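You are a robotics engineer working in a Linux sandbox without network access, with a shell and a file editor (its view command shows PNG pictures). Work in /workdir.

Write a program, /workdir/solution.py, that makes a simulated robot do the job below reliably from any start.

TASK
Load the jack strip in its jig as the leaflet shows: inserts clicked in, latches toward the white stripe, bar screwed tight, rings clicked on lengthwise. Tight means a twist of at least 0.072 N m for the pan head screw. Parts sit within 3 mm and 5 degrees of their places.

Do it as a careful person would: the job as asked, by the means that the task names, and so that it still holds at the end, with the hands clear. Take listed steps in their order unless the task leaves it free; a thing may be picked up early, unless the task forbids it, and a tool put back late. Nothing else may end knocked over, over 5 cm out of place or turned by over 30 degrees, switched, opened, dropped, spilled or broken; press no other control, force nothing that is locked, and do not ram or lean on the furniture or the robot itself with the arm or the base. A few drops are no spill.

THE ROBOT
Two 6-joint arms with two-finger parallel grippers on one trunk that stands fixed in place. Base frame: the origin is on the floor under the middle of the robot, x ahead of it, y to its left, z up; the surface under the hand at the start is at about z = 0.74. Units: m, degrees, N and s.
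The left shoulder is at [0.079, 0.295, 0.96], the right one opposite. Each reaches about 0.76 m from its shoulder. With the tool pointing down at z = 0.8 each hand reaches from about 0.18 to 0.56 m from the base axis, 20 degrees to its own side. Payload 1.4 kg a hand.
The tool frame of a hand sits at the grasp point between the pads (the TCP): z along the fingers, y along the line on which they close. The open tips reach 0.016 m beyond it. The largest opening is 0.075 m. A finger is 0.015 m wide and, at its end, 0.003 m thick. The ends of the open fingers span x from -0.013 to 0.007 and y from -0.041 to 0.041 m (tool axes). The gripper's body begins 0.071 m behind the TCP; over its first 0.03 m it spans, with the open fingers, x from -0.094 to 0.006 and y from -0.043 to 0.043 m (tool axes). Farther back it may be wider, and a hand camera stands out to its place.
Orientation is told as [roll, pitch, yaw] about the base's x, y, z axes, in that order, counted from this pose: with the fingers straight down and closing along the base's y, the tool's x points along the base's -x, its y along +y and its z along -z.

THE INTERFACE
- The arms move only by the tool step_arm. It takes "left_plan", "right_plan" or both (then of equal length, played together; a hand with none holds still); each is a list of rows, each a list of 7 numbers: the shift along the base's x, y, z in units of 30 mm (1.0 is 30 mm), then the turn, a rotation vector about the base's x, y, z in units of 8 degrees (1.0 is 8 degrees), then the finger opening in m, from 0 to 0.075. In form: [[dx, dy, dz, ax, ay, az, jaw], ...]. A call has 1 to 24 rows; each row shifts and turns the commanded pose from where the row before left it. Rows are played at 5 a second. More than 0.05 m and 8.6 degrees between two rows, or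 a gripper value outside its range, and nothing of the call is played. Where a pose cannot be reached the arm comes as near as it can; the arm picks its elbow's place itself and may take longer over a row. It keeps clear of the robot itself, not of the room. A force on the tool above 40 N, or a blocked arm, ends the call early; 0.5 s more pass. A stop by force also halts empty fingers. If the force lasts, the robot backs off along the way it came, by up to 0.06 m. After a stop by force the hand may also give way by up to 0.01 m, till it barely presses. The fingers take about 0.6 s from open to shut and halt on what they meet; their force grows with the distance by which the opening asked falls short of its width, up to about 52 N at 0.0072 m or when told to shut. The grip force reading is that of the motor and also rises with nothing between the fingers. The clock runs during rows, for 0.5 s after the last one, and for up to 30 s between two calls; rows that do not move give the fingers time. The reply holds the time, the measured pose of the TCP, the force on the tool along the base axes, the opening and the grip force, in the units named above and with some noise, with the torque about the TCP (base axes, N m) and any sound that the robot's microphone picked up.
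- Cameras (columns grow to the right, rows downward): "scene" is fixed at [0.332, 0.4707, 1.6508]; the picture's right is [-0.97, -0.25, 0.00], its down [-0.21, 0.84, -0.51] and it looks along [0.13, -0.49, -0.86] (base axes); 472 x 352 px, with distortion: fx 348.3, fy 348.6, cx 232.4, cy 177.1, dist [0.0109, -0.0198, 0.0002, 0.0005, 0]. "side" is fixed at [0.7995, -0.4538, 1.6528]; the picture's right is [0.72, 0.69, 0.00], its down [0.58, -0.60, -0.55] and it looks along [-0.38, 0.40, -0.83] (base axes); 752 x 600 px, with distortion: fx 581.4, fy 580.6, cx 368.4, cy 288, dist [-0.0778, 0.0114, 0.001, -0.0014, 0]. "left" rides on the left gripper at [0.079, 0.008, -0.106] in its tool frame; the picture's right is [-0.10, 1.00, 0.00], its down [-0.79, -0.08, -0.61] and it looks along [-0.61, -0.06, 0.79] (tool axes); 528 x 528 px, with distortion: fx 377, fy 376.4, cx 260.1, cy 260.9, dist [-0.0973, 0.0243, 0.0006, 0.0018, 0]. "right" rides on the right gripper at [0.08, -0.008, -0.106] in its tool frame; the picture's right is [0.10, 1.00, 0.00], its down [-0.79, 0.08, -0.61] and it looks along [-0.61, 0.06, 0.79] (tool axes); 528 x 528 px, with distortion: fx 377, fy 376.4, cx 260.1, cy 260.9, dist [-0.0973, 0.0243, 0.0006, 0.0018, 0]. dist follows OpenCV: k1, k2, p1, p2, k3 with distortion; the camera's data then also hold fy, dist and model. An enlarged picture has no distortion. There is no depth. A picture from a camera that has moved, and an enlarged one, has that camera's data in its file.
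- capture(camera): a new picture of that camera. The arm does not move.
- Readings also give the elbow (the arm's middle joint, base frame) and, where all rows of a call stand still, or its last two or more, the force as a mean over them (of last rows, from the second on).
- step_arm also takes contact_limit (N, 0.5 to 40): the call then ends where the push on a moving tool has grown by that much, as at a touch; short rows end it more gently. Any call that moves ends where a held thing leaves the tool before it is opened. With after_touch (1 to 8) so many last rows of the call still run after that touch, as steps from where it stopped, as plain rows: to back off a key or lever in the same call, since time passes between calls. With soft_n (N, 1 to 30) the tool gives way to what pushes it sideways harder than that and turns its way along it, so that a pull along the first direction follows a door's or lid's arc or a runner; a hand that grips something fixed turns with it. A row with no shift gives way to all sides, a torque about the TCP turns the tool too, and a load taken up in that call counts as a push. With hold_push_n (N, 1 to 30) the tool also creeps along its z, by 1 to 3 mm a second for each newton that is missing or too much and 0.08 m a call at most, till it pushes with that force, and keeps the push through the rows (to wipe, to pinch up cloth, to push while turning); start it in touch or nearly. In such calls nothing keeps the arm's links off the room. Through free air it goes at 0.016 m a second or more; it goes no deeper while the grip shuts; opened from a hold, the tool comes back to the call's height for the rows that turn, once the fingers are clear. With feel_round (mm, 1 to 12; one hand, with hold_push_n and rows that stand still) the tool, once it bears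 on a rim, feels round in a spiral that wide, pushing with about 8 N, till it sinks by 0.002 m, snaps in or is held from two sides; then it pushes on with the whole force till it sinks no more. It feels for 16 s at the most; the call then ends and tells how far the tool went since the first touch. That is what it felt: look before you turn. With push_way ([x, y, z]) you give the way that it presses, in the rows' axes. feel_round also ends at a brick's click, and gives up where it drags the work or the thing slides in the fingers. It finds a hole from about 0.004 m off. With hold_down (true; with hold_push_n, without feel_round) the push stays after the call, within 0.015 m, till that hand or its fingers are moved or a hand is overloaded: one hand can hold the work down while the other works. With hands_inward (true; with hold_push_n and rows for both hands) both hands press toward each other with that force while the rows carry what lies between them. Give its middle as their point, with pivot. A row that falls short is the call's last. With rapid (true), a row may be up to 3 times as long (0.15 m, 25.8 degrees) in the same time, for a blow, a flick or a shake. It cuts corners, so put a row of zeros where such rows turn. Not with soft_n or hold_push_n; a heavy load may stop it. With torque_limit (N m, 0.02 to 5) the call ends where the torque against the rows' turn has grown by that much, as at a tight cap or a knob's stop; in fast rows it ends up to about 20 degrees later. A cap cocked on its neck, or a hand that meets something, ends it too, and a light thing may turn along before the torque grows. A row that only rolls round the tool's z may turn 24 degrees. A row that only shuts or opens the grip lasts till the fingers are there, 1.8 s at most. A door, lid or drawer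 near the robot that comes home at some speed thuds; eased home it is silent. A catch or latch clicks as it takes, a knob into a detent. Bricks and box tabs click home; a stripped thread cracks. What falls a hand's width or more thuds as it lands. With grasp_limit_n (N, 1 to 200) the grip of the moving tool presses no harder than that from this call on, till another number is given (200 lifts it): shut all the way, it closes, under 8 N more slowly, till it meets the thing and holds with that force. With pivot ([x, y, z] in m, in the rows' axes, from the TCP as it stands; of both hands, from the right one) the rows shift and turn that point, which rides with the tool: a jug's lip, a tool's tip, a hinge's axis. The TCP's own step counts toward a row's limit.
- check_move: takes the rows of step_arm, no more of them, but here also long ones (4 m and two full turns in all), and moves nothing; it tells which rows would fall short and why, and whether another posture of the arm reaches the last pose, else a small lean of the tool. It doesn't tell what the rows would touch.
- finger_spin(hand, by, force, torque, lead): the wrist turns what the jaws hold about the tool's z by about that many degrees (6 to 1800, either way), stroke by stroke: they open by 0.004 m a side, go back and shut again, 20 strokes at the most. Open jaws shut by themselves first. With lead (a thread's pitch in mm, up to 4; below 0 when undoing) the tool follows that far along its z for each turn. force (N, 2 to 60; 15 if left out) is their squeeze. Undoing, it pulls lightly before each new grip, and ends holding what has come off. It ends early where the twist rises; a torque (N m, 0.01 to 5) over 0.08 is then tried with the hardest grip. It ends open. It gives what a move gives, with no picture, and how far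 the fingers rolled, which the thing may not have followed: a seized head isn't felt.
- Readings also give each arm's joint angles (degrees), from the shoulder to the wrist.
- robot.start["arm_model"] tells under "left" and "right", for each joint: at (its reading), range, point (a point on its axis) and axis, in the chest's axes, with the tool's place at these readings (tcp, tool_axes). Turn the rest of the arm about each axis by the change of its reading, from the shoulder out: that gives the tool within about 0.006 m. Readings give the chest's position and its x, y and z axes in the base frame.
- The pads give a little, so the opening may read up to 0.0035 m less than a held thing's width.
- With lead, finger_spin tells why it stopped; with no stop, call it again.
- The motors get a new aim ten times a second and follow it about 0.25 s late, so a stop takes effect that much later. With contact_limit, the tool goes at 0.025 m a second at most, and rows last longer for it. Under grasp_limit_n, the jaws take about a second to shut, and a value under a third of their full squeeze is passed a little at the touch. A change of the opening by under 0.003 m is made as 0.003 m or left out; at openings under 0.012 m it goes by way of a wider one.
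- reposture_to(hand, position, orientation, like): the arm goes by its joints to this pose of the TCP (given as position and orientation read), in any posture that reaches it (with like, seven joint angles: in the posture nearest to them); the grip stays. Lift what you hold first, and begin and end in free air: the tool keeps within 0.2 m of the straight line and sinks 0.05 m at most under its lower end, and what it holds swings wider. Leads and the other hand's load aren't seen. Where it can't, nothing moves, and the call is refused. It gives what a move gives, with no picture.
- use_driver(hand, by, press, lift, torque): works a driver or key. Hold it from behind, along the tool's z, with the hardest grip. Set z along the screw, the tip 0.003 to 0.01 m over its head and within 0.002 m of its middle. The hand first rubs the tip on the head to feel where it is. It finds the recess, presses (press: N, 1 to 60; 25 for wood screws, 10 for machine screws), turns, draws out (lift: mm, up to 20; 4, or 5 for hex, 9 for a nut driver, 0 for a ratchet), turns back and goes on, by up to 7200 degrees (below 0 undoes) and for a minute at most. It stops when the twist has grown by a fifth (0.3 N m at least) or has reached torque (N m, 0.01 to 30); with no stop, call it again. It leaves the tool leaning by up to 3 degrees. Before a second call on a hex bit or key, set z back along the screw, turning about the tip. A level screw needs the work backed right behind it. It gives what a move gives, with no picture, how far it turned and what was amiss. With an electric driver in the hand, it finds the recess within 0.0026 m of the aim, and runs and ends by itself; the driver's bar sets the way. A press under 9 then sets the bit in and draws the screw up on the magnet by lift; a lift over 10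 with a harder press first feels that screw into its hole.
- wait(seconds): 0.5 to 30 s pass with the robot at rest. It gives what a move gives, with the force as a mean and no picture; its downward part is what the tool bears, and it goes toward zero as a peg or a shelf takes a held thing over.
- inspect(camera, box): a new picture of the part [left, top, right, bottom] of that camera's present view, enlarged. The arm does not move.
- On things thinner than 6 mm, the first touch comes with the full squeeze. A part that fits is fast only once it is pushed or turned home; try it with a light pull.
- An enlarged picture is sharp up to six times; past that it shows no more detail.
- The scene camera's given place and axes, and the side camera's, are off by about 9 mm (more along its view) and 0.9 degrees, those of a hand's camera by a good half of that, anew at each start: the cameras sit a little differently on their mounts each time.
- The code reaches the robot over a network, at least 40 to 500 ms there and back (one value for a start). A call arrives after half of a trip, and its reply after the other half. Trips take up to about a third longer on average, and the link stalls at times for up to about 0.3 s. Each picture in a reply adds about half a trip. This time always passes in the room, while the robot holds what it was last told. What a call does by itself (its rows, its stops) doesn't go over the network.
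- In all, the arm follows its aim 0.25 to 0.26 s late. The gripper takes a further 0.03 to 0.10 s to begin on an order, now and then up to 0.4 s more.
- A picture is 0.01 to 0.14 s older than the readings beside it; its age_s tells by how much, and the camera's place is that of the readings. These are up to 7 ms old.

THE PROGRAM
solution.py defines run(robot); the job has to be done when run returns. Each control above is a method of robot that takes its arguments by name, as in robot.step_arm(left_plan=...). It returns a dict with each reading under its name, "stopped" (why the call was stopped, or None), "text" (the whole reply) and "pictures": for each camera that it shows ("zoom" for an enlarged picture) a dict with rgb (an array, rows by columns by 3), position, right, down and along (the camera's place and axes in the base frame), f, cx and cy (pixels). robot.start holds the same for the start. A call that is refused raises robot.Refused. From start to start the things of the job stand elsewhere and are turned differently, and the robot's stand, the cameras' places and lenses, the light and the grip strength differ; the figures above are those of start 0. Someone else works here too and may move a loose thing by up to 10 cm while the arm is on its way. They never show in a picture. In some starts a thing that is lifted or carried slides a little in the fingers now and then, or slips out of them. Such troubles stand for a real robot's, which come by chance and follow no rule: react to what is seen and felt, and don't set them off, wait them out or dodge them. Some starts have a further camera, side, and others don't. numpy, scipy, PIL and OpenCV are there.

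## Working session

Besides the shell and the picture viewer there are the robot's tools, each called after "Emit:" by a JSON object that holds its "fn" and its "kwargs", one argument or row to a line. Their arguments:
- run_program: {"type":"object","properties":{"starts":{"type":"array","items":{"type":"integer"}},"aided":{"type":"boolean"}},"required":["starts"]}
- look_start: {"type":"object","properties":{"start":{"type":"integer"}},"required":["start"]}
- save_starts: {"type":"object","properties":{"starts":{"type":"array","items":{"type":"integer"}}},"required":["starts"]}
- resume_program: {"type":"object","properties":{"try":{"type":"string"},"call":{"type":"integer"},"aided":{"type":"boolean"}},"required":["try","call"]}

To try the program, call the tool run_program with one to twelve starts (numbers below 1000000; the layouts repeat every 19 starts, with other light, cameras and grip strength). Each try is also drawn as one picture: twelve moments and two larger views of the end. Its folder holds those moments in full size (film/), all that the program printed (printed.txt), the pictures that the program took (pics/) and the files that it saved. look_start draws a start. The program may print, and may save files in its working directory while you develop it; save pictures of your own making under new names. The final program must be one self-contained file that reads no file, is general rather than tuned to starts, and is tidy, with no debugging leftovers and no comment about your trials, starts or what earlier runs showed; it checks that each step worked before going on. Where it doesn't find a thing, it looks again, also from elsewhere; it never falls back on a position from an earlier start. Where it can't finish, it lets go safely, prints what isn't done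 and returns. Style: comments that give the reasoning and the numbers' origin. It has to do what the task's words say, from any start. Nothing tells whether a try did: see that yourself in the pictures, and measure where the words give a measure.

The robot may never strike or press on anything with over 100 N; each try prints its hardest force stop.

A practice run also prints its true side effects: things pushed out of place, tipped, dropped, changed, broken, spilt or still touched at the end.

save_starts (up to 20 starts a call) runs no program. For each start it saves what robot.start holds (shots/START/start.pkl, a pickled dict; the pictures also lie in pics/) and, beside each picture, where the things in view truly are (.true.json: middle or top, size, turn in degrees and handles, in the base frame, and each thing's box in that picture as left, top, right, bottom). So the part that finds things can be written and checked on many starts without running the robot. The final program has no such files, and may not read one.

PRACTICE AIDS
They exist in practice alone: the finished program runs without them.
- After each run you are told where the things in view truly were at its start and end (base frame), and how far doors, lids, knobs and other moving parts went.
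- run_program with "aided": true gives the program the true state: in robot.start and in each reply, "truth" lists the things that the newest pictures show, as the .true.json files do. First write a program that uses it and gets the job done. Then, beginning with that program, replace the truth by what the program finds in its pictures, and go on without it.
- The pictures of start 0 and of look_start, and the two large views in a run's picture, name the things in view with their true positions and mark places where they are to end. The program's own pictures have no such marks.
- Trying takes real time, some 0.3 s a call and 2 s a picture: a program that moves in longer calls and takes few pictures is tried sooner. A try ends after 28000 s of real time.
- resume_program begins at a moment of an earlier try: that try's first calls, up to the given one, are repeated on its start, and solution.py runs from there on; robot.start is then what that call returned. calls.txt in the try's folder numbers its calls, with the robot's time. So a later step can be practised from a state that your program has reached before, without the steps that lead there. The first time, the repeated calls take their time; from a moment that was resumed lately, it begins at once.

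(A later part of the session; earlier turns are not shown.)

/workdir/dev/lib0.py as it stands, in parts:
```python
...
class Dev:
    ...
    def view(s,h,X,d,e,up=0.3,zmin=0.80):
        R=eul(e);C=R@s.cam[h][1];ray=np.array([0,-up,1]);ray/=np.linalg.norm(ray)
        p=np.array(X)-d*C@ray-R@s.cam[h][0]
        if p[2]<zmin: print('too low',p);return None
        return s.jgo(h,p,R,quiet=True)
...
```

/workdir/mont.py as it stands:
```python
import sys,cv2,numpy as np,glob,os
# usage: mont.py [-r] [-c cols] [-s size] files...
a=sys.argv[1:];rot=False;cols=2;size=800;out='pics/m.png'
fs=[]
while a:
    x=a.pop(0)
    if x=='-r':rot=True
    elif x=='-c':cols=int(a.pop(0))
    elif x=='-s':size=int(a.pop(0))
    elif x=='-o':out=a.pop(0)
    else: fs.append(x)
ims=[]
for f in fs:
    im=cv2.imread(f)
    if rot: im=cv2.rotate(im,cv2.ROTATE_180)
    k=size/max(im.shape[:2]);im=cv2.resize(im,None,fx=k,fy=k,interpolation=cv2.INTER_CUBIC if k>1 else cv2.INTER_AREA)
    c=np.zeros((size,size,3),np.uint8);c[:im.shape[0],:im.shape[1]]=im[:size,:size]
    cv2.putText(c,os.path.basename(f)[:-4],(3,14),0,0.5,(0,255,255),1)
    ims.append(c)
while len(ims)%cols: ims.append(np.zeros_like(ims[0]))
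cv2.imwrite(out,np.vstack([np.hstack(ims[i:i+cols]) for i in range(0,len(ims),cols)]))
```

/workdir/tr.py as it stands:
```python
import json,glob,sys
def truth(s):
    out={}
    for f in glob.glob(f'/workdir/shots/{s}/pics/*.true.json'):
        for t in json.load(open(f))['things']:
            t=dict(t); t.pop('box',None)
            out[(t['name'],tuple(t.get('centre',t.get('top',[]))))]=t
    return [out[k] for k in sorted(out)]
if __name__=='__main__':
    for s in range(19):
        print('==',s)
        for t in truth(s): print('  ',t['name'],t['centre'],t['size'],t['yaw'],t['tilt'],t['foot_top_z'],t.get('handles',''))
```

Emit:
{"fn": "run_program", "kwargs": {
  "starts": [1,2,3],
  "aided": true
}}

```text
start 1: the program ran to its end; ended at 221 s after 223 calls; force stops 0; side effects: none; picture: runs/004_start1/film.png
truly, at the start (base frame, m): cable support bar middle [0.518, 0.201, 0.746], turned 3.0 degrees; blue data jack middle [0.475, 0.277, 0.755], turned -111.0 degrees; yellow phone jack middle [0.374, -0.161, 0.755], turned -98.0 degrees; white coax coupler middle [0.403, 0.245, 0.757], turned -115.0 degrees; blue data jack middle [0.411, -0.19, 0.755], turned 4.0 degrees; green fiber coupler middle [0.415, -0.238, 0.756], turned -100.0 degrees; red alarm jack middle [0.516, 0.27, 0.755], turned 59.0 degrees; blue data jack middle [0.517, 0.343, 0.755], turned -114.0 degrees; white coax coupler middle [0.419, -0.14, 0.757], turned -69.0 degrees; yellow phone jack middle [0.511, -0.232, 0.755], turned 4.0 degrees; green fiber coupler middle [0.627, -0.174, 0.756], turned -97.0 degrees; pan head screw middle [0.6, 0.36, 0.757], turned -90.0 degrees; orange cable ring middle [0.6, -0.245, 0.762], turned 0.0 degrees;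 pan head screw middle [0.6, 0.31, 0.757], turned -90.0 degrees; orange cable ring middle [0.6, -0.295, 0.762], turned 0.0 degrees; cross screwdriver middle [0.527, -0.436, 0.755], turned 23.0 degrees
truly, at the end (base frame, m): cable support bar middle [0.518, 0.201, 0.746], turned 3.0 degrees; blue data jack middle [0.475, 0.277, 0.755], turned -111.0 degrees; yellow phone jack middle [0.374, -0.161, 0.755], turned -98.0 degrees; white coax coupler middle [0.403, 0.245, 0.757], turned -115.0 degrees; blue data jack middle [0.411, -0.19, 0.755], turned 4.0 degrees; green fiber coupler middle [0.415, -0.238, 0.756], turned -100.0 degrees; red alarm jack middle [0.516, 0.27, 0.755], turned 59.0 degrees; blue data jack middle [0.517, 0.343, 0.755], turned -114.0 degrees; white coax coupler middle [0.419, -0.14, 0.757], turned -69.0 degrees; yellow phone jack middle [0.511, -0.232, 0.755], turned 4.0 degrees; green fiber coupler middle [0.627, -0.174, 0.756], turned -97.0 degrees; pan head screw middle [0.6, 0.36, 0.757], turned -90.0 degrees; orange cable ring middle [0.6, -0.245, 0.762], turned 0.0 degrees; pan head screw middle [0.6, 0.31, 0.757], turned -90.0 degrees; orange cable ring middle [0.6, -0.295, 0.762], turned 0.0 degrees; cross screwdriver middle [0.527, -0.436, 0.755], turned 23.0 degrees
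0.2 -0.3  0. ] F [-4.7, 2.4, 0.1] 0.0746 0.0 None []
104.7 left [506.4  30.2 822.5] err [1.4 0.2 1.5] [ 0.2 -0.3 -0.1] F [-7.8, 4.3, -1.0] 0.0746 0.1 None []
105.5 left [506.7  30.8 822.7] err [1.7 0.8 1.2] [ 0.2 -0.3  0. ] F [-4.9, 2.0, 0.3] 0.0746 0.1 None []
106.4 left [506.7  30.8 822.7] err [1.7 0.8 0.7] [ 0.2 -0.3  0. ] F [-3.3, 2.5, -0.8] 0.0746 0.0 None []
107.2 left [506.7  30.7 822.7] err [1.7 0.7 1.2] [ 0.2 -0.3  0. ] F [-4.8, 2.6, -0.3] 0.0746 0.1 None []
108.1 left [506.8  31.1 822.6] err [1.8 1.1 1.6] [ 0.2 -0.3  0. ] F [0.5, -0.7, 0.4] 0.0746 0.1 None []
108.9 left [506.2  32.1 821.9] err [1.2 2.1 1.4] [ 0.3 -0.1  0. ] F [1.8, -0.4, 2.1] 0.0746 0.0 None []
109.8 left [506.4  31.7 822. ] err [1.4 1.7 2. ] [ 0.2 -0.2  0.1] F [-5.4, 2.1, -0.1] 0.0746 0.1 None []
110.6 left [505.8  31.  820.9] err [0.8 1.  1.9] [ 0.3 -0.1 -0.1] F [-0.2, -0.8, 0.8] 0.0746 0.1 None []
111.5 left [505.6  30.9 820.2] err [0.6 0.9 2.2] [ 0.3 -0.1 -0.1] F [-0.8, 0.3, 2.4] 0.0746 0.0 None []
112.3 left [506.1  31.4 820.6] err [1.1 1.4 0.6] [ 0.2 -0.2  0.1] F [-3.4, 1.3, -0.2] 0.0746 0.2 None []
113.8 left [504.9  30.8 879.6] err [-0.1  0.8 -0.4] [ 0.4  0.1 -0.1] F [9.6, -4.8, 1.2] 0.0746 0.1 None []
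118.5 left [271.  419.9 951.1] err [ 1.  -0.1  1.1] [-0.2  0.  -0.3] F [3.9, 0.6, 1.2] 0.0746 0.1 None []
120.3 right [ 301.6 -499.   861.1] err [1.6 1.  1.1] [0.1 0.  0.1] F [-5.4, 2.9, -0.1] 0.0749 0.0 None []
122.0 right [ 301.7 -499.   861.1] err [1.7 1.  1.1] [ 0.1 -0.1  0.1] F [-3.8, 2.1, 1.0] 0.0749 0.2 None []
124.2 right [ 301.8 -499.7  861.3] err [1.8 0.3 1.3] [ 0.1 -0.1 -0. ] F [-2.6, 1.9, 0.7] 0.0499 0.0 None []
126.5 right [ 301.5 -500.1  861. ] err [ 1.5 -0.1  1. ] [ 0.1 -0.1 -0.1] F [-1.5, 1.9, 0.4] 0.0299 0.0 None []
128.7 right [ 301.7 -499.9  861.2] err [1.7 0.1 1.2] [ 0.1 -0.1 -0.1] F [-0.3, 1.0, 0.0] 0.0161 0.1 None []
130.9 right [ 301.7 -500.2  861. ] err [ 1.7 -0.2  1. ] [ 0.1 -0.2 -0.1] F [0.2, 0.4, 2.2] 0.0 39.2 None []
133.7 right [ 349.7 -299.4  931.3] err [-0.3  0.6  1.3] [-0.   0.4  0.1] F [3.6, 0.1, 1.7] 0.0749 0.0 None []
185.6 right [507.6 -29.1 871.5] err [2.6 0.9 1.5] [-0.2 -0.8  0.2] F [-9.6, -4.6, -2.0] 0.0749 0.1 None []
186.8 right [505.8 -29.4 820.7] err [0.8 0.6 0.7] [-0.3 -0.3  0.2] F [-5.1, -1.4, -0.5] 0.0749 0.0 None []
216.0 right [506.7 -29.  881.4] err [1.7 1.  1.4] [-0.1 -0.6  0.2] F [-8.5, -5.4, -2.0] 0.0749 0.1 None []
220.7 right [ 271.4 -418.6  949.4] err [ 1.4  1.4 -0.6] [0.1 0.1 0.4] F [4.1, -0.3, 1.2] 0.0749 0.1 None []

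start 2: the program ran to its end; ended at 251 s after 223 calls; force stops 0; side effects: none; picture: runs/004_start2/film.png
truly, at the start (base frame, m): cable support bar middle [0.519, 0.194, 0.746], turned 16.0 degrees; blue data jack middle [0.452, 0.286, 0.755], turned -56.0 degrees; yellow phone jack middle [0.437, -0.252, 0.755], turned -42.0 degrees; white coax coupler middle [0.536, 0.346, 0.757], turned -77.0 degrees; blue data jack middle [0.495, -0.26, 0.755], turned 11.0 degrees; green fiber coupler middle [0.341, -0.252, 0.756], turned -112.0 degrees; red alarm jack middle [0.507, 0.267, 0.755], turned 71.0 degrees; blue data jack middle [0.489, 0.345, 0.755], turned -136.0 degrees; white coax coupler middle [0.609, -0.145, 0.757], turned -90.0 degrees; yellow phone jack middle [0.466, -0.348, 0.755], turned -8.0 degrees; green fiber coupler middle [0.548, -0.199, 0.756], turned -106.0 degrees; pan head screw middle [0.6, 0.36, 0.757], turned -90.0 degrees; orange cable ring middle [0.6, -0.245, 0.762], turned 0.0 degrees; pan head screw middle [0.6, 0.31, 0.757], turned -90.0 degrees; orange cable ring middle [0.6, -0.295, 0.762], turned 0.0 degrees; cross screwdriver middle [0.584, -0.434, 0.755], turned -20.0 degrees
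truly, at the end (base frame, m): cable support bar middle [0.519, 0.194, 0.746], turned 16.0 degrees; blue data jack middle [0.452, 0.286, 0.755], turned -56.0 degrees; yellow phone jack middle [0.437, -0.252, 0.755], turned -42.0 degrees; white coax coupler middle [0.536, 0.346, 0.757], turned -77.0 degrees; blue data jack middle [0.495, -0.26, 0.755], turned 11.0 degrees; green fiber coupler middle [0.341, -0.252, 0.756], turned -112.0 degrees; red alarm jack middle [0.507, 0.267, 0.755], turned 71.0 degrees; blue data jack middle [0.489, 0.345, 0.755], turned -136.0 degrees; white coax coupler middle [0.609, -0.145, 0.757], turned -90.0 degrees; yellow phone jack middle [0.466, -0.348, 0.755], turned -8.0 degrees; green fiber coupler middle [0.548, -0.199, 0.756], turned -106.0 degrees; pan head screw middle [0.6, 0.36, 0.757], turned -90.0 degrees; orange cable ring middle [0.6, -0.245, 0.762], turned 0.0 degrees; pan head screw middle [0.6, 0.31, 0.757], turned -90.0 degrees; orange cable ring middle [0.6, -0.295, 0.762], turned 0.0 degrees; cross screwdriver middle [0.584, -0.434, 0.755], turned -20.0 degrees
-2.4, 0.3] 0.075 0.0 None []
120.0 left [505.9  30.4 820.6] err [ 0.9  0.4 -0.4] [ 0.1 -0.4 -0.3] F [6.4, -3.1, -0.5] 0.075 0.1 None []
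121.0 left [505.   31.6 819.9] err [ 0.   1.6 -1.6] [ 0.2 -0.1 -0.2] F [-5.1, 2.9, -1.0] 0.075 0.1 None []
121.9 left [505.6  31.6 820.6] err [ 0.6  1.6 -1.4] [ 0.1 -0.3 -0.2] F [-1.6, 0.8, -1.1] 0.075 0.0 None []
122.9 left [505.7  31.6 820.7] err [ 0.7  1.6 -0.8] [ 0.1 -0.3 -0.2] F [-1.5, 1.5, -1.0] 0.075 0.1 None []
123.8 left [505.6  31.5 820.7] err [ 0.6  1.5 -0.3] [ 0.1 -0.3 -0.2] F [1.8, -0.6, -1.4] 0.075 0.1 None []
124.8 left [505.4  31.5 820.2] err [ 0.4  1.5 -0.3] [ 0.1 -0.2 -0.2] F [3.9, -2.6, 0.4] 0.075 0.0 None []
125.8 left [505.4  31.5 820.2] err [0.4 1.5 0.2] [ 0.1 -0.2 -0.2] F [4.3, -2.3, 0.1] 0.075 0.0 None []
126.7 left [504.1  31.6 818. ] err [-0.9  1.6 -1. ] [ 0.3 -0.  -0.2] F [6.7, -3.3, -0.2] 0.075 0.0 None []
127.7 left [503.7  31.9 817.4] err [-1.3  1.9 -0.6] [ 0.3 -0.  -0.2] F [6.4, -3.5, -0.3] 0.075 0.1 None []
128.6 left [504.6  32.  818.9] err [-0.4  2.  -1.1] [ 0.2 -0.1 -0.2] F [-5.7, 2.9, -1.6] 0.075 0.0 None []
130.2 left [504.6  31.5 877.3] err [-0.4  1.5 -2.7] [ 0.2 -0.1 -0.3] F [3.1, -1.1, -2.0] 0.075 0.0 None []
134.9 left [270.3 418.9 949.4] err [ 0.3 -1.1 -0.6] [-0.5  0.2 -0.5] F [3.9, 2.0, 0.5] 0.075 0.0 None []
136.9 right [ 300.5 -499.7  860.6] err [0.5 0.3 0.6] [ 0.3 -0.3 -0.4] F [0.9, 1.0, 1.1] 0.075 0.0 None []
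138.7 right [ 300.4 -499.7  860.5] err [0.4 0.3 0.5] [ 0.3 -0.3 -0.4] F [-0.9, 0.2, 1.8] 0.075 0.1 None []
141.4 right [ 300.1 -499.3  859.8] err [ 0.1  0.7 -0.2] [ 0.1 -0.1 -0.1] F [0.9, -0.4, 0.7] 0.05 0.1 None []
144.1 right [ 300.8 -500.4  860.3] err [ 0.8 -0.4  0.3] [-0.  -0.2 -0.2] F [-2.5, 1.8, 0.3] 0.0299 0.1 None []
146.8 right [ 300.7 -500.5  860. ] err [ 0.7 -0.5  0. ] [ 0.  -0.3  0. ] F [-0.9, 0.8, -0.1] 0.016 0.0 None []
149.5 right [ 300.8 -500.4  860. ] err [ 0.8 -0.4  0. ] [ 0.  -0.3  0. ] F [-1.3, 0.3, -0.1] 0.0 38.4 None []
152.8 right [ 348.9 -299.4  928.5] err [-1.1  0.6 -1.5] [0.1 0.2 0.3] F [3.6, -0.3, 1.7] 0.075 0.0 None []
211.1 right [506.3 -30.3 871.9] err [ 1.3 -0.3  1.9] [ 0.  -0.4  0.2] F [-7.9, -3.2, -1.1] 0.075 0.0 None []
212.4 right [503.8 -31.6 820.5] err [-1.2 -1.6  0.5] [-0.3  0.2  0.1] F [5.0, 2.2, -0.2] 0.075 0.0 None []
245.7 right [507.9 -30.8 881.3] err [ 2.9 -0.8  1.3] [ 0.  -0.4  0.1] F [-10.7, -4.6, -1.9] 0.075 0.0 None []
250.5 right [ 269.8 -419.3  951.7] err [-0.2  0.7  1.7] [0.2 0.1 0.3] F [0.7, 0.3, -0.1] 0.075 0.1 None []

start 3: the program ran to its end; ended at 203 s after 223 calls; force stops 0; side effects: none; picture: runs/004_start3/film.png
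truly, at the start (base frame, m): cable support bar middle [0.508, 0.218, 0.746], turned 3.0 degrees; blue data jack middle [0.439, 0.285, 0.755], turned -79.0 degrees; yellow phone jack middle [0.558, -0.176, 0.755], turned -104.0 degrees; white coax coupler middle [0.526, 0.316, 0.757], turned -123.0 degrees; blue data jack middle [0.379, -0.221, 0.755], turned 11.0 degrees; green fiber coupler middle [0.466, -0.348, 0.756], turned -121.0 degrees; red alarm jack middle [0.523, 0.263, 0.755], turned 84.0 degrees; blue data jack middle [0.342, 0.293, 0.755], turned -118.0 degrees; white coax coupler middle [0.645, -0.209, 0.757], turned -77.0 degrees; yellow phone jack middle [0.422, -0.323, 0.755], turned -31.0 degrees; green fiber coupler middle [0.398, -0.275, 0.756], turned -74.0 degrees; pan head screw middle [0.6, 0.36, 0.757], turned -90.0 degrees; orange cable ring middle [0.6, -0.245, 0.762], turned 0.0 degrees; pan head screw middle [0.6, 0.31, 0.757], turned -90.0 degrees; orange cable ring middle [0.6, -0.295, 0.762], turned 0.0 degrees; cross screwdriver middle [0.471, -0.41, 0.755], turned 6.0 degrees
truly, at the end (base frame, m): cable support bar middle [0.508, 0.218, 0.746], turned 3.0 degrees; blue data jack middle [0.439, 0.285, 0.755], turned -79.0 degrees; yellow phone jack middle [0.558, -0.176, 0.755], turned -104.0 degrees; white coax coupler middle [0.526, 0.316, 0.757], turned -123.0 degrees; blue data jack middle [0.379, -0.221, 0.755], turned 11.0 degrees; green fiber coupler middle [0.466, -0.348, 0.756], turned -121.0 degrees; red alarm jack middle [0.523, 0.263, 0.755], turned 84.0 degrees; blue data jack middle [0.342, 0.293, 0.755], turned -118.0 degrees; white coax coupler middle [0.645, -0.209, 0.757], turned -77.0 degrees; yellow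 phone jack middle [0.422, -0.323, 0.755], turned -31.0 degrees; green fiber coupler middle [0.398, -0.275, 0.756], turned -74.0 degrees; pan head screw middle [0.6, 0.36, 0.757], turned -90.0 degrees; orange cable ring middle [0.6, -0.245, 0.762], turned 0.0 degrees; pan head screw middle [0.6, 0.31, 0.757], turned -90.0 degrees; orange cable ring middle [0.6, -0.295, 0.762], turned 0.0 degrees; cross screwdriver middle [0.471, -0.41, 0.755], turned 6.0 degrees
5, -0.5, 0.1] 0.075 0.1 None []
94.9 left [505.3  30.5 820. ] err [ 0.3  0.5 -1. ] [ 0.2 -0.1 -0.1] F [0.6, -1.0, -0.9] 0.075 0.0 None []
95.6 left [504.5  31.4 820. ] err [-0.5  1.4 -1.5] [ 0.3  0.1 -0. ] F [6.3, -3.3, -0.3] 0.075 0.0 None []
96.4 left [505.   31.  820.7] err [ 0.   1.  -1.3] [ 0.3 -0.  -0.1] F [-2.0, 0.8, -0.7] 0.075 0.0 None []
97.2 left [505.   31.  820.8] err [ 0.   1.  -0.7] [ 0.3 -0.  -0.1] F [-1.5, -0.1, -0.5] 0.075 0.0 None []
98.2 left [506.2  31.3 822.2] err [1.2 1.3 1.2] [ 0.2 -0.2 -0. ] F [5.8, -3.4, -0.4] 0.075 0.0 None []
98.9 left [504.7  31.2 820.3] err [-0.3  1.2 -0.2] [ 0.3  0.1 -0. ] F [4.4, -1.4, 0.1] 0.075 0.1 None []
99.7 left [504.6  31.2 820.3] err [-0.4  1.2  0.3] [ 0.3  0.1 -0. ] F [2.9, -1.4, -0.6] 0.075 0.1 None []
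100.5 left [504.6  31.1 819.8] err [-0.4  1.1  0.8] [ 0.3  0.1 -0.1] F [2.4, -0.9, 1.3] 0.075 0.1 None []
101.3 left [503.4  32.  817.2] err [-1.6  2.  -0.8] [ 0.4  0.3 -0.1] F [5.5, -2.5, -1.1] 0.075 0.0 None []
102.0 left [504.6  31.5 818.5] err [-0.4  1.5 -1.5] [ 0.3  0.1 -0. ] F [-2.3, 0.6, -0.1] 0.075 0.0 None []
103.4 left [504.7  30.5 881.3] err [-0.3  0.5  1.3] [-0.  -0.4 -0.2] F [-8.6, 4.2, -0.6] 0.075 0.1 None []
108.0 left [268.7 420.3 949.8] err [-1.3  0.3 -0.2] [-0.3  0.  -0.2] F [1.9, 0.2, 0.5] 0.075 0.2 None []
109.8 right [ 300.8 -497.8  859.8] err [ 0.8  2.2 -0.2] [ 0.4 -0.1 -0.5] F [-4.3, 2.0, 0.1] 0.075 0.1 None []
111.4 right [ 300.8 -497.8  859.8] err [ 0.8  2.2 -0.2] [ 0.3 -0.1 -0.5] F [-3.3, 2.9, 0.5] 0.075 0.0 None []
113.4 right [ 301.3 -499.   859.4] err [ 1.3  1.  -0.6] [ 0.2  0.1 -0.1] F [-1.4, 1.8, 0.3] 0.05 0.1 None []
115.3 right [ 300.9 -499.3  859.5] err [ 0.9  0.7 -0.5] [ 0.2 -0.  -0.2] F [0.5, -0.9, -0.3] 0.03 0.0 None []
117.3 right [ 300.6 -499.8  859.8] err [ 0.6  0.2 -0.2] [ 0.2 -0.  -0.3] F [1.5, -1.1, -0.5] 0.016 0.0 None []
119.3 right [ 300.7 -499.5  859.7] err [ 0.7  0.5 -0.3] [ 0.2  0.1 -0. ] F [2.4, -0.6, -0.2] 0.0 43.8 None []
121.9 right [ 349.2 -299.1  929.7] err [-0.8  0.9 -0.3] [0.2 0.4 0.2] F [4.5, -0.2, 1.1] 0.0749 0.0 None []
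170.2 right [505.8 -29.7 870.6] err [0.8 0.3 0.6] [-0.3 -0.4 -0. ] F [8.2, 5.5, 0.6] 0.0749 0.0 None []
171.4 right [505.6 -30.3 822. ] err [ 0.6 -0.3  2. ] [-0.3 -0.3 -0. ] F [0.0, -0.1, 1.8] 0.0749 0.0 None []
198.4 right [506.1 -31.5 880.6] err [ 1.1 -1.5  0.6] [-0.1 -0.5 -0.2] F [-3.1, -2.3, 0.1] 0.0749 0.0 None []
203.0 right [ 270.9 -419.2  949.2] err [ 0.9  0.8 -0.8] [0.3 0.1 0.3] F [3.2, -0.4, 0.5] 0.0749 0.0 None []
```

```bash
cd /workdir; sed -n 11,36p runs/004_start1/printed.txt | cut -c1-100;  ls runs/004_start1/pics/*.png > /tmp/l; python3 mont.py -r -c 3 -s 600 $(sed -n '5p;6p;12p;14p;16p;25p' /tmp/l)
```

```text
25.3 left [420.8 101.3 950.6] err [0.8 1.3 0.6] [ 0.3 -0.3 -0.1] F [-3.3, 2.8, 0.1] 0.0746 0.0 None 
78.9 left [507.5  30.6 873. ] err [2.5 0.6 3. ] [ 0.1 -0.6 -0.1] F [2.4, -0.6, 1.6] 0.0746 0.0 None 
80.2 left [505.2  32.  821.1] err [0.2 2.  1.1] [ 0.4 -0.  -0.1] F [-7.7, 4.3, 0.2] 0.0746 0.0 None 
81.0 left [506.1  31.7 821.3] err [0.6 1.7 1.3] [ 0.3 -0.2 -0. ] F [-6.3, 4.0, -0.7] 0.0746 0.0 None
82.1 left [506.6  31.4 821.5] err [0.6 1.4 1.5] [ 0.3 -0.2 -0. ] F [-6.6, 2.6, 0.7] 0.0746 0.0 None 
83.1 left [507.7  31.1 820.8] err [1.2 1.1 0.8] [ 0.2 -0.3  0. ] F [-11.2, 5.3, -0.1] 0.0746 0.0 Non
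84.1 left [508.1  30.9 821.3] err [1.1 0.9 1.3] [ 0.2 -0.3  0. ] F [-6.6, 2.4, 0.4] 0.0746 0.2 None 
85.2 left [508.2  30.8 821.3] err [1.7 0.8 1.3] [ 0.2 -0.4  0. ] F [-6.2, 2.6, -0.4] 0.0746 0.1 None
86.2 left [506.7  31.7 820.1] err [0.7 1.7 0.1] [ 0.3 -0.1 -0.1] F [2.4, -1.3, -0.1] 0.0746 0.1 None
87.2 left [505.7  31.8 819.6] err [ 0.2  1.8 -0.4] [ 0.4 -0.  -0.1] F [4.6, -1.9, 0.1] 0.0746 0.2 No
88.3 left [505.7  31.8 819.6] err [ 0.7  1.8 -0.4] [ 0.4 -0.  -0.1] F [4.7, -2.2, 0.0] 0.0746 0.0 No
89.3 left [504.4  32.1 817.8] err [ 0.4  2.1 -2.2] [ 0.5  0.2 -0.1] F [7.3, -3.3, -0.2] 0.0746 0.0 N
90.4 left [503.   32.5 818.2] err [ 0.   2.5 -1.8] [ 0.5  0.2 -0.1] F [7.2, -3.3, -1.3] 0.0746 0.0 N
91.4 left [506.2  31.5 820.7] err [1.2 1.5 0.7] [ 0.3 -0.2 -0. ] F [-7.3, 4.7, -0.3] 0.0746 0.1 None
92.5 left [506.3  31.4 820.8] err [1.3 0.9 0.8] [ 0.2 -0.2 -0. ] F [-5.1, 2.5, -0.2] 0.0746 0.1 None
93.5 left [505.6  32.5 820.1] err [0.6 1.5 0.1] [ 0.3 -0.1  0. ] F [4.5, -2.4, 0.6] 0.0746 0.1 None 
94.5 left [505.6  32.5 820. ] err [0.6 1.  0. ] [ 0.3 -0.1  0. ] F [3.0, -2.0, -0.1] 0.0746 0.1 None
95.6 left [505.9  33.4 820.3] err [0.9 1.4 0.3] [ 0.3 -0.1  0.1] F [0.9, -0.4, -1.0] 0.0746 0.0 None
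96.6 left [506.   32.5 820.6] err [1.  1.  0.6] [ 0.3 -0.1  0. ] F [-4.6, 2.6, -1.2] 0.0746 0.0 None
97.6 left [506.8  31.7 821.6] err [1.8 0.7 1.6] [ 0.2 -0.3  0. ] F [-5.3, 3.4, -0.6] 0.0746 0.1 None
98.7 left [506.8  31.2 821.6] err [1.8 0.7 1.6] [ 0.2 -0.3  0. ] F [-7.2, 3.7, 1.1] 0.0746 0.0 None 
99.7 left [507.1  30.9 822. ] err [2.1 0.9 2. ] [ 0.2 -0.4 -0.1] F [-6.5, 3.6, 0.3] 0.0746 0.0 None 
100.8 left [506.2  29.6 822.1] err [1.2 0.6 2.1] [ 0.1 -0.4 -0.1] F [-3.2, 1.9, -0.7] 0.0746 0.1 Non
101.8 left [506.1  29.6 822.1] err [1.1 1.6 2.1] [ 0.1 -0.4 -0.2] F [-3.7, 2.1, 0.4] 0.0746 0.0 None
102.8 left [506.6  31.1 821.9] err [1.6 1.1 1.9] [ 0.2 -0.3  0. ] F [2.5, -0.8, 0.9] 0.0746 0.0 None
103.9 left [506.4  30.6 821.8] err [1.4 0.6 1.3] [ 0.2 -0.3  0. ] F [-4.7, 2.4, 0.1] 0.0746 0.0 None
```

View /workdir/pics/m.png

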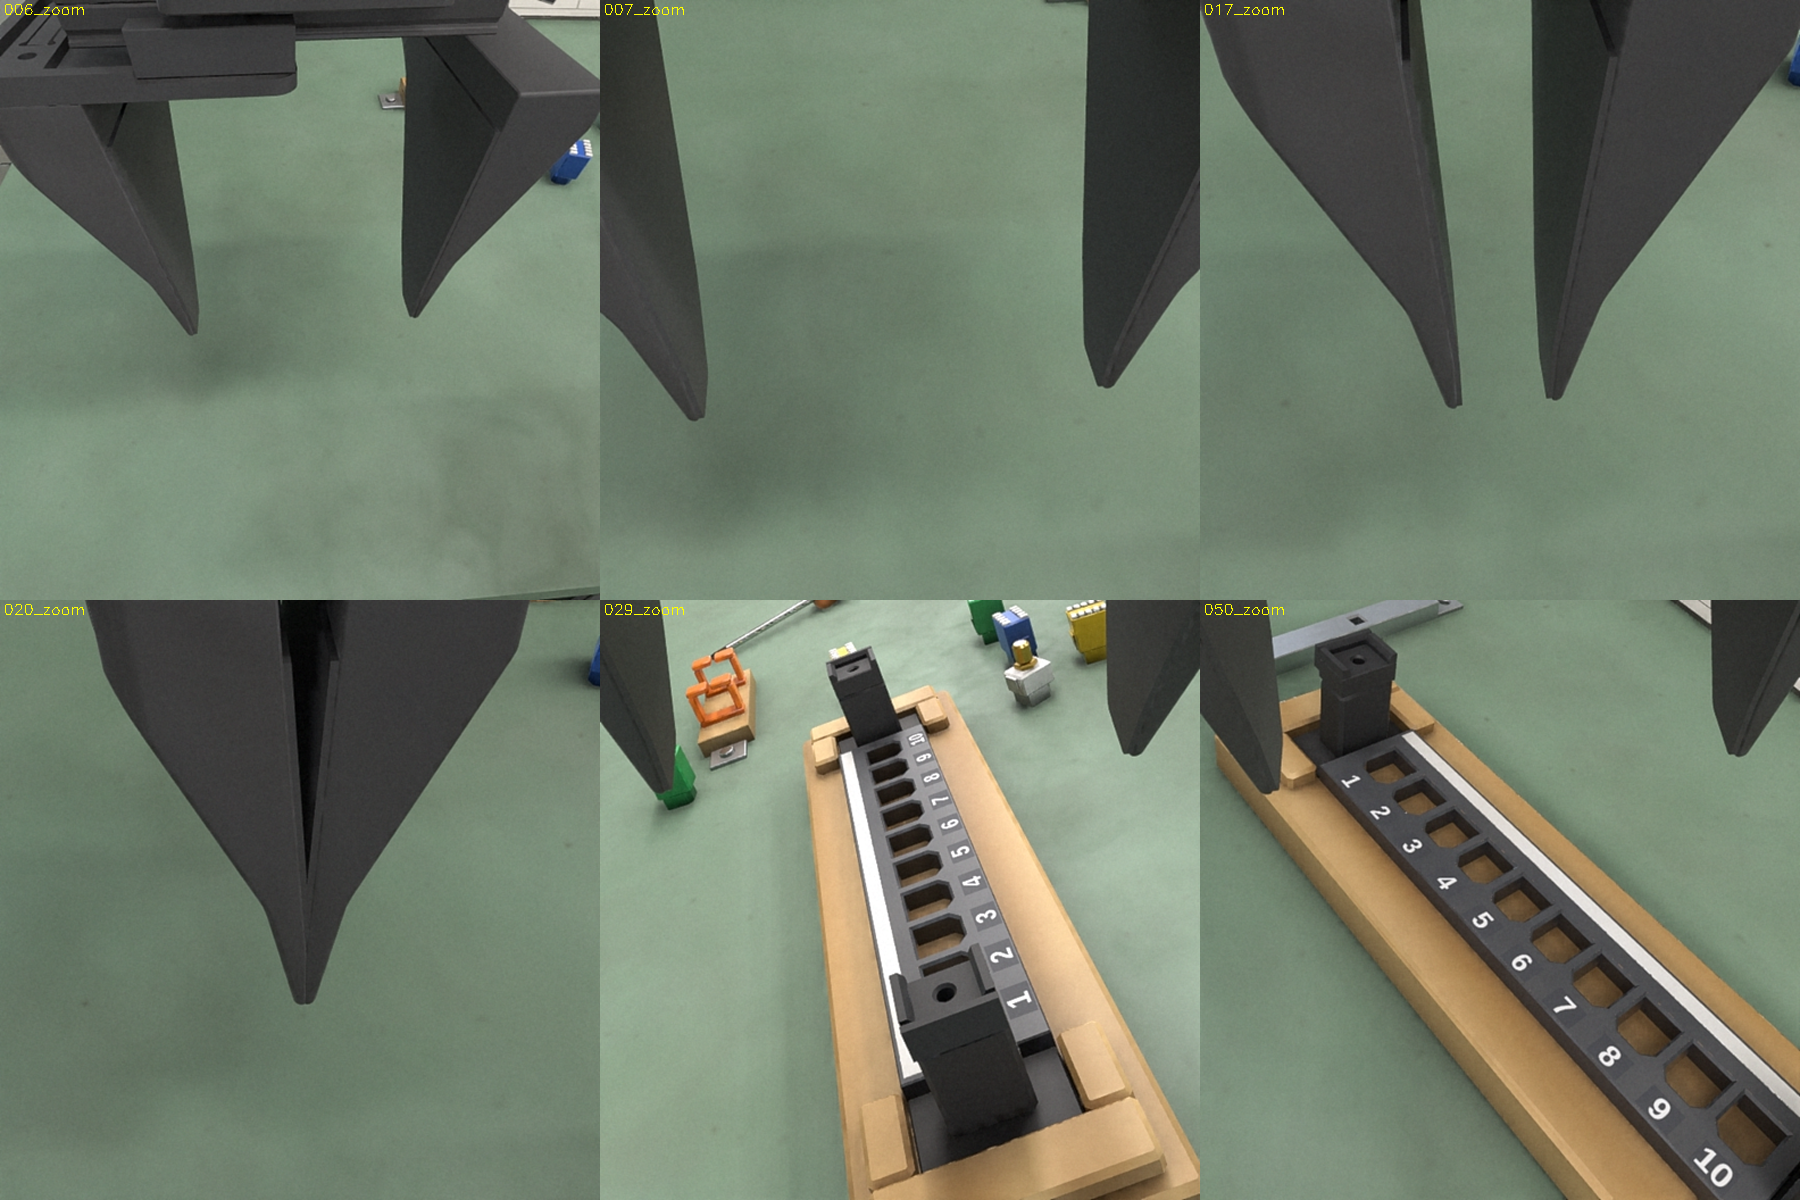

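```bash
cd /workdir; mkdir -p src; cat > src/10_geometry.py <<'E'
# ---------------------------------------------------------------------------
# Poses (4 x 4 matrices, metres)
# ---------------------------------------------------------------------------

MM = 0.001
X, Y, Z = np.eye(3)
FINGERS_DOWN = np.diag([-1.0, 1.0, -1.0])   # tool axes at orientation [0, 0, 0]


def unit(v):
    return v / np.maximum(np.linalg.norm(v, axis=-1, keepdims=True), 1e-12)


def turn(vector):
    """Rotation matrix of a rotation vector."""
    return cv2.Rodrigues(np.asarray(vector, float))[0]


def turn_vector(matrix):
    return Rotation.from_matrix(matrix).as_rotvec()


def pose(rotation=None, position=(0, 0, 0)):
    out = np.eye(4)
    if rotation is not None:
        out[:3, :3] = rotation
    out[:3, 3] = position
    return out


def shift(x=0.0, y=0.0, z=0.0):
    return pose(None, (x, y, z))


def spin(axis, degrees):
    return pose(turn(np.radians(degrees) * np.asarray(axis)))


def inverse(frame):
    return pose(frame[:3, :3].T, -frame[:3, :3].T @ frame[:3, 3])


def carry(frame, points):
    return np.asarray(points) @ frame[:3, :3].T + frame[:3, 3]


def gap(goal, frame):
    """Shift and rotation vector, in the outer axes, that take frame to goal."""
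    return np.r_[goal[:3, 3] - frame[:3, 3], turn_vector(goal[:3, :3] @ frame[:3, :3].T)]


def stepped(frame, step):
    """The opposite of gap: frame after such a shift and rotation."""
    return pose(turn(step[3:]) @ frame[:3, :3], frame[:3, 3] + step[:3])


def angle_between(a, b):
    return np.degrees(np.arccos(np.clip(unit(a) @ unit(b), -1, 1)))


def spread(mm, degrees):
    """Standard deviations of a pose; each part is one number or one for each axis."""
    return np.r_[np.broadcast_to(mm, 3) * MM, np.radians(np.broadcast_to(degrees, 3))]


E
cat > src/20_shapes.py <<'E'
# ---------------------------------------------------------------------------
# Shapes: unions of convex pieces, given in millimetres
# ---------------------------------------------------------------------------

# Typical colours. They only tell which way the colour should change across an
# edge, so another light or colour cast does no harm.
COLOURS = {
    "table": (105, 135, 105), "black": (55, 55, 58), "white": (215, 215, 210),
    "wood": (185, 145, 85), "blue": (40, 85, 165), "yellow": (190, 160, 30),
    "red": (160, 35, 35), "green": (30, 130, 60), "brass": (165, 130, 45),
    "steel": (160, 160, 165), "orange": (215, 100, 35), "hole": (20, 20, 20),
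    "unknown": (110, 110, 110),
}
PAINTS = list(COLOURS)


class Piece:
    """The convex hull of some points, of one colour."""

    def __init__(self, points, paint, edges=True):
        points = np.asarray(points, float) * MM
        hull = ConvexHull(points)
        self.paint = PAINTS.index(paint)
        self.points = points[hull.vertices]
        self.planes = np.unique(hull.equations.round(7), axis=0)
        self.middle = (points.min(0) + points.max(0)) / 2
        self.radius = np.linalg.norm(points - self.middle, axis=1).max()
        # The hull comes in triangles: only sides between different planes are edges.
        self.edges = [points[np.delete(triangle, corner)]
                      for face, triangle in enumerate(hull.simplices)
                      for corner, other in enumerate(hull.neighbors[face])
                      if edges and other > face
                      and hull.equations[face, :3] @ hull.equations[other, :3] < 0.9999]


class Shape:
    def __init__(self, pieces):
        self.pieces = pieces
        self.edges = np.array([edge for piece in pieces for edge in piece.edges])
        self.points = np.vstack([piece.points for piece in pieces])

    def cast(self, origin, rays):
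        """Distance, paint and face normal where unit rays first meet the shape."""
        distance = np.full(len(rays), np.inf)
        paint = np.zeros(len(rays), int)
        normal = np.zeros((len(rays), 3))
        for piece in self.pieces:
            to_middle = piece.middle - origin
            near = np.flatnonzero((rays @ to_middle) ** 2 > to_middle @ to_middle - piece.radius ** 2)
            if not len(near):
                continue
            slope = rays[near] @ piece.planes[:, :3].T + 1e-15
            reach = -(piece.planes[:, :3] @ origin + piece.planes[:, 3]) / slope
            entries = np.where(slope < 0, reach, -np.inf)
            entry = entries.max(1)
            hit = (entry > 0) & (entry < np.where(slope > 0, reach, np.inf).min(1)) & (entry < distance[near])
            distance[near[hit]] = entry[hit]
            paint[near[hit]] = piece.paint
            normal[near[hit]] = piece.planes[entries[hit].argmax(1), :3]
        return distance, paint, normal


def block(xs, ys, zs, bevel=0.0):
    """Corner points of a box whose edges are bevelled."""
    corners = np.array(list(itertools.product(xs, ys, zs)), float)
    inward = np.sign(corners.mean(0) - corners) * bevel
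    return np.vstack([corners + inward * (1 - axis) for axis in np.eye(3)])


def prism(outline, zs):
    return [(x, y, z) for x, y in outline for z in zs]


def lathe(profile, sides=16, at=(0, 0), phase=0.0):
    """Points of a turned part; profile lists (radius, z)."""
    angles = 2 * np.pi * (np.arange(sides) + phase) / sides
    return [(at[0] + r * np.cos(a), at[1] + r * np.sin(a), z) for r, z in profile for a in angles]


E
cat > src/40_vision.py <<'E'
# ---------------------------------------------------------------------------
# Fitting shapes to pictures by their edges
# ---------------------------------------------------------------------------

def tones(rgb):
    """Log brightness and two log colour ratios: differences in them survive a change of light."""
    r, g, b = np.moveaxis(np.log(np.asarray(rgb, np.float32) + 20), -1, 0)   # 20 tames dark grain
    return np.stack([(r + g + b) / 3, r - g, (r + g) / 2 - b], -1).astype(np.float32)


PAINT_TONES = tones(list(COLOURS.values()))


class Picture:
    """A picture without distortion. All that it is asked about is in its camera's frame."""

    def __init__(self, data):
        self.rgb = data["rgb"]
        self.f = data["f"]
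        self.centre = np.array([data["cx"], data["cy"]])
        self.size = np.array(self.rgb.shape[1::-1])
        self.tones = tones(cv2.GaussianBlur(self.rgb.astype(np.float32), (0, 0), 0.7))

    def pixels(self, points):
        return points[..., :2] / np.maximum(points[..., 2:], 1e-3) * self.f + self.centre

    def rays(self, pixels):
        flat = (np.asarray(pixels, float) - self.centre) / self.f
        return unit(np.concatenate([flat, np.ones_like(flat[..., :1])], -1))

    def sample(self, pixels):
        return cv2.remap(self.tones, pixels.astype(np.float32), None, cv2.INTER_LINEAR,
                         borderMode=cv2.BORDER_REPLICATE)


def cast_all(things, rays):
    """Distance, paint, normal and index of the first of (shape, frame) things that rays meet."""
    distance, paint = np.full(len(rays), 9.0), np.zeros(len(rays), int)
    normal, owner = np.zeros((len(rays), 3)), np.full(len(rays), -1)
    for index, (shape, frame) in enumerate(things):
        d, p, n = shape.cast(inverse(frame)[:3, 3], rays @ frame[:3, :3])
        first = d < distance
        distance[first], paint[first], normal[first], owner[first] = d[first], p[first], n[first], index
    return distance, paint, normal, owner


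class Outline:
    """Points on those edges of a shape that a picture should show, given what else is in view."""

    def __init__(self, picture, shape, frame, others=(), spacing=5.0):
        ends = picture.pixels(carry(frame, shape.edges))
        counts = np.minimum(np.linalg.norm(ends[:, 1] - ends[:, 0], axis=1) / spacing + 0.6, 600).astype(int)
        edge = np.repeat(np.arange(len(counts)), counts)
        share = (np.arange(len(edge)) - (np.cumsum(counts) - counts)[edge] + 0.5) / counts[edge]
        points = shape.edges[edge, 0] + share[:, None] * (shape.edges[edge, 1] - shape.edges[edge, 0])
        seen = carry(frame, points)
        pixels = picture.pixels(seen)
        inside = (pixels > 3).all(1) & (pixels < picture.size - 4).all(1) & (seen[:, 2] > 0.03)
        edge, points, seen, pixels = edge[inside], points[inside], seen[inside], pixels[inside]
        ahead = seen + 1e-4 * unit(shape.edges[edge, 1] - shape.edges[edge, 0]) @ frame[:3, :3].T
        across = unit(picture.pixels(ahead) - pixels)[:, ::-1] * (1, -1)
        # One ray at the point tells whether it is hidden, one to each side what meets there.
        rays = picture.rays(np.vstack([pixels, pixels - 0.4 * across, pixels + 0.4 * across]))
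        distance, paint, normal, _ = cast_all([(shape, frame), *others], rays)
        distance, paint, normal = distance.reshape(3, -1), paint.reshape(3, -1), normal.reshape(3, -1, 3)
        border = paint[1] != paint[2]
        crease = (normal[1] * normal[2]).sum(1) < 0.8
        keep = (distance[0] > np.linalg.norm(seen, axis=1) - 0.1 * MM) & (border | crease)
        keep &= (paint != PAINTS.index("unknown")).all(0)
        self.points, self.pixels, self.across = points[keep], pixels[keep], across[keep]
        self.border = border[keep]
        self.change = unit(PAINT_TONES[paint[2, keep]] - PAINT_TONES[paint[1, keep]])

    def evidence(self, slopes):
        """From 0 to 1: how much colour slopes across the outline (points x places x 3) look like it."""
        strength = np.linalg.norm(slopes, axis=-1)
        agreement = np.einsum("npc,nc->np", slopes, self.change) / (strength + 1e-6)
        # A crease shows only as the light happens to fall, so it counts less than a change of colour.
        weight = np.where(self.border[:, None], np.clip(0.25 + 1.25 * agreement, 0, 1),
                          0.5 * (slopes[..., 0] / (strength + 1e-6)) ** 2)
        return weight * strength / (strength + 0.12)

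    def profiles(self, picture, reach):
        """Offsets in pixels across the outline, and the evidence for an edge at each."""
        offsets = np.arange(-reach - 1, reach + 1.01, 0.5)
        line = self.pixels[:, None] + offsets[:, None] * self.across[:, None]
        along = (self.across[:, ::-1] * (1, -1))[:, None]
        values = sum(picture.sample(line + k * along) for k in (-1.5, 0, 1.5)) / 3
        slopes = values[:, 4:] - values[:, :-4]
        # Only the crest of a slope is an edge: without this a strong edge would be several pixels wide.
        strength = np.linalg.norm(slopes, axis=-1)
        crest = strength / (cv2.dilate(strength, np.ones((1, 7), np.uint8)) + 1e-6)
        return offsets[2:-2], self.evidence(slopes) * crest ** 6


class Fit:
    """The frame near a guess at which a shape's edges lie on those of a picture.

    loose holds the guess's standard deviations along and about the shape's own axes.
    score is the mean evidence on the colour borders, weight the inverse covariance that
    the picture alone gives, in the same axes as loose.
    """

    def __init__(self, picture, shape, guess, loose, others=(), reaches=(10, 4), start=None):
        self.frame = guess if start is None else start
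        self.score, self.count, self.weight = 0.0, 0, np.zeros((6, 6))
        for reach in reaches:
            self.outline = Outline(picture, shape, self.frame, others)
            if self.outline.border.sum() < 8:
                self.score = 0.0
                return
            self._settle(picture, guess, np.diag(1 / loose ** 2), reach)

    def _settle(self, picture, guess, prior, reach):
        outline = self.outline
        offsets, evidence = outline.profiles(picture, reach)
        # Each point is drawn to the edges near it; "near" narrows from round to round.
        for width in np.geomspace(reach / 2, 0.7, 12):
            seen = carry(self.frame, outline.points)
            now = ((picture.pixels(seen) - outline.pixels) * outline.across).sum(1)
            nearness = np.exp(-0.5 * ((offsets - now[:, None]) / width) ** 2)
            pull = evidence ** 2 * nearness
            total = pull.sum(1) + 1e-9
            miss = pull @ offsets / total - now
            trust = total / (total + 0.3)
            slope = np.c_[outline.across, -(outline.across * seen[:, :2]).sum(1) / seen[:, 2]]
            slope = slope * (picture.f / seen[:, 2:]) @ self.frame[:3, :3]
            jacobian = np.c_[slope, np.cross(outline.points, slope)]
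            # Neighbouring points err together, so each counts as if it were good to 3 widths only.
            weighted = jacobian.T * trust / (3 * width) ** 2
            self.weight = weighted @ jacobian
            home = gap(inverse(self.frame) @ guess, np.eye(4))
            step = np.linalg.solve(self.weight + prior, weighted @ miss + prior @ home)
            self.frame = self.frame @ stepped(np.eye(4), step)
        self.support = (evidence * np.exp(-0.5 * ((offsets - now[:, None]) / 1.2) ** 2)).max(1)
        self.score = self.support[outline.border].mean()
        self.count = int(outline.border.sum())


def slide(picture, shape, guess, reach, others=()):
    """The guess moved across the line of sight, by up to reach pixels, to where it matches best."""
    outline = Outline(picture, shape, guess, others, spacing=8.0)
    chosen = np.flatnonzero(outline.border)
    if len(chosen) < 8:
        return guess, 0.0
    chosen = chosen[np.linspace(0, len(chosen) - 1, min(len(chosen), 250)).astype(int)]
    outline.border, outline.change = outline.border[chosen], outline.change[chosen]
    stride = max(1.5, reach / 16)
    steps = np.arange(-(reach // stride), reach // stride + 1) * stride
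    moves = np.array(list(itertools.product(steps, steps)))
    soft = cv2.GaussianBlur(picture.tones, (0, 0), 0.5 * stride)
    places = outline.pixels[chosen, None] + moves
    side = stride * outline.across[chosen, None]
    before, after = (cv2.remap(soft, (places + k * side).astype(np.float32), None, cv2.INTER_LINEAR,
                               borderMode=cv2.BORDER_REPLICATE) for k in (-1, 1))
    scores = outline.evidence(after - before).mean(0)
    middle = outline.pixels[chosen].mean(0)
    old, new = picture.rays([middle, middle + moves[scores.argmax()]])
    return pose(turn(np.cross(old, new))) @ guess, scores.max()


E
cat > src/00_head.py <<'E'
import itertools

import cv2
import numpy as np
from scipy.spatial import ConvexHull
from scipy.spatial.transform import Rotation

E
cat > dev/vis.py <<'E'
import pickle,sys,time
for f in('00_head','10_geometry','20_shapes','40_vision'): exec(compile(open(f'/workdir/src/{f}.py').read(),f,'exec'))
np.set_printoptions(suppress=True,linewidth=200,precision=2)
def camT(p): return pose(Rotation.from_matrix(np.array([p['right'],p['down'],p['along']]).T).as_matrix(),p['position'])
def pics(run,tag=None):
    L=pickle.load(open(f'/workdir/runs/{run}/log.pkl','rb'))
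    return [dict(h=l[1],tag=l[2],data=l[3],truth=l[4],r=l[5],box=l[6],cam=camT(l[3])) for l in L if l[0]=='pic' and (tag is None or l[2] in tag.split())]
def overlay(pic,things,k=2,others=(),spacing=2.5,rot=True):
    im=cv2.resize(pic.rgb[:,:,::-1],None,fx=k,fy=k,interpolation=cv2.INTER_CUBIC)
    for i,(s,T) in enumerate(things):
        o=Outline(pic,s,T,[t for j,t in enumerate(things) if j!=i]+list(others),spacing=spacing)
        for p,b in zip(o.pixels,o.border):
            q=np.round((p+.5)*k-.5).astype(int); im[q[1],q[0]]=(255,0,255) if b else (255,255,0)
            if k>=1.5: im[q[1],q[0]+1]=(255,0,255) if b else (255,255,0)
    return np.ascontiguousarray(im[::-1,::-1]) if rot else im
def grid(ims,cols=2,out='/workdir/pics/m.png'):
    ims=list(ims)
    while len(ims)%cols: ims.append(np.zeros_like(ims[0]))
    cv2.imwrite(out,np.vstack([np.hstack(ims[i:i+cols]) for i in range(0,len(ims),cols)]))
E
cat > dev/mstrip.py <<'E'
from vis import *
P0=dict(pitch=19.0,hw=22.,th=8.,pl=100.,px0=-8.3,px1=8.3,py=7.5,cut=3.5,lead=0.7,s0=16.,s1=21.,sl=99.,post=112.,pa=10.,pb=7.,hz=30.,floor=36.,top=40.,ha=11.,hb0=7.5,hb1=10.5,wa=8.3,wb=7.8,ch=1.8,fl=-5.,L=127.,
 jw=38.,jl=145.,jz=-28.,ba0=22.5,ba1=34.,bb0=103.,bb1=127.5,bb2=141.,bz=2.,hr=2.1,hc=2.8)
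def strip(P):
    g=type('G',(),P);ps=[]
    def add(pts,paint,**k): ps.append(Piece(pts,paint,**k))
    l=g.lead
    add([(x,y,z) for y in(-g.pl,g.pl) for x,z in((-g.hw,0),(-g.hw,-g.th),(g.px0,-g.th),(g.px0,-l),(g.px0-l,0))],'black')
    add([(x,y,z) for y in(-g.pl,g.pl) for x,z in((g.hw,0),(g.hw,-g.th),(g.px1,-g.th),(g.px1,-l),(g.px1+l,0))],'black')
    ys=[(i-4.5)*g.pitch for i in range(10)]
    for i in range(11):
        a=[(-g.pl,0),(-g.pl,-g.th)] if i==0 else [(ys[i-1]+g.py+l,0),(ys[i-1]+g.py,-l),(ys[i-1]+g.py,-g.th)]
        b=[(g.pl,0),(g.pl,-g.th)] if i==10 else [(ys[i]-g.py-l,0),(ys[i]-g.py,-l),(ys[i]-g.py,-g.th)]
        add([(x,y,z) for x in(-12,12) for y,z in a+b],'black')
    for y in ys:
        for s in(-1,1):
            pts=[]
            for z,e in((-g.th,0),(-l,0),(0,l*1.414)):
                pts+=[(g.px0-1.5,y+s*(g.py+1.5),z),(g.px0+g.cut+1.5-e,y+s*(g.py+1.5),z),(g.px0-1.5,y+s*(g.py-g.cut-1.5+e),z)]
            add(pts,'black')
    add(block((g.s0,g.s1),(-g.sl,g.sl),(-1,0.02)),'white')
    add(block((-g.jw,g.jw),(-g.jl,g.jl),(g.jz,-g.th),1.5),'wood')
    for s in(-1,1):
        c=g.post
        add(block((-g.hw,g.hw),(s*g.pl,s*g.L),(-g.th,g.fl)),'black')
        add(block((-g.pa,g.pa),(s*(c-g.pb),s*(c+g.pb)),(-g.th,g.hz+1),1.0),'black')
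        add(block((-g.ha,g.ha),(s*(c-g.hb0),s*(c+g.hb1)),(g.hz,g.floor)),'black')
        for t in(-1,1):
            add([(t*x,s*y,z) for y in(c-g.hb0,c+g.wb) for x,z in((g.ha,g.floor),(g.ha,g.top),(g.wa+g.ch,g.top),(g.wa,g.top-g.ch),(g.wa,g.floor))],'black')
        add([(x,s*(c+y),z) for x in(-g.ha,g.ha) for y,z in((g.hb1,g.floor),(g.hb1,g.top),(g.wb+g.ch,g.top),(g.wb,g.top-g.ch),(g.wb,g.floor))],'black')
        add(lathe([(g.hr,g.floor-1),(g.hr,g.floor+.02)],12,(0,s*c)),'hole',edges=False)
        add(block((-g.ba1,g.ba1),(s*g.bb1,s*g.bb2),(-g.th-2,g.bz),1.2),'wood')
        for t in(-1,1): add(block((t*g.ba0,t*g.ba1),(s*g.bb0,s*g.bb1),(-g.th-2,g.bz),1.2),'wood')
    return Shape(ps)
W=shift(.505,0,.768)
if __name__=='__main__':
    S=strip(P0);ims=[]
    A=pics('004_start1','strip')
    for a in [A[i] for i in(5,7,10,27)]:
        pic=Picture(a['data']);g=inverse(a['cam'])@W;t=time.time()
        g2,sc=slide(pic,S,g,50)
        f=Fit(pic,S,g2,spread(10,4),reaches=(12,8,4));print(sc,f.score,time.time()-t,gap(a['cam']@f.frame,W)*[1e3,1e3,1e3,57,57,57])
        ims.append(overlay(pic,[(S,f.frame)],1.8))
    grid(ims)
E
cd dev; python3 mstrip.py
```

```text
0.47810867 0.331373486437221 0.2519500255584717 [-6.92 14.64  9.97  6.63 -4.65  1.85]
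0.39843473 0.252599527286515 0.19164514541625977 [ 2.78 -5.26 -3.12  8.68 -1.84  5.1 ]
0.5010972 0.34127501968051926 0.23186302185058594 [ 1.66 11.1   1.97 -0.24  4.08 -1.49]
0.3302057 0.15892019259459592 0.19801020622253418 [ -0.91 -18.53   8.86  -1.47  -6.01  -4.77]
```

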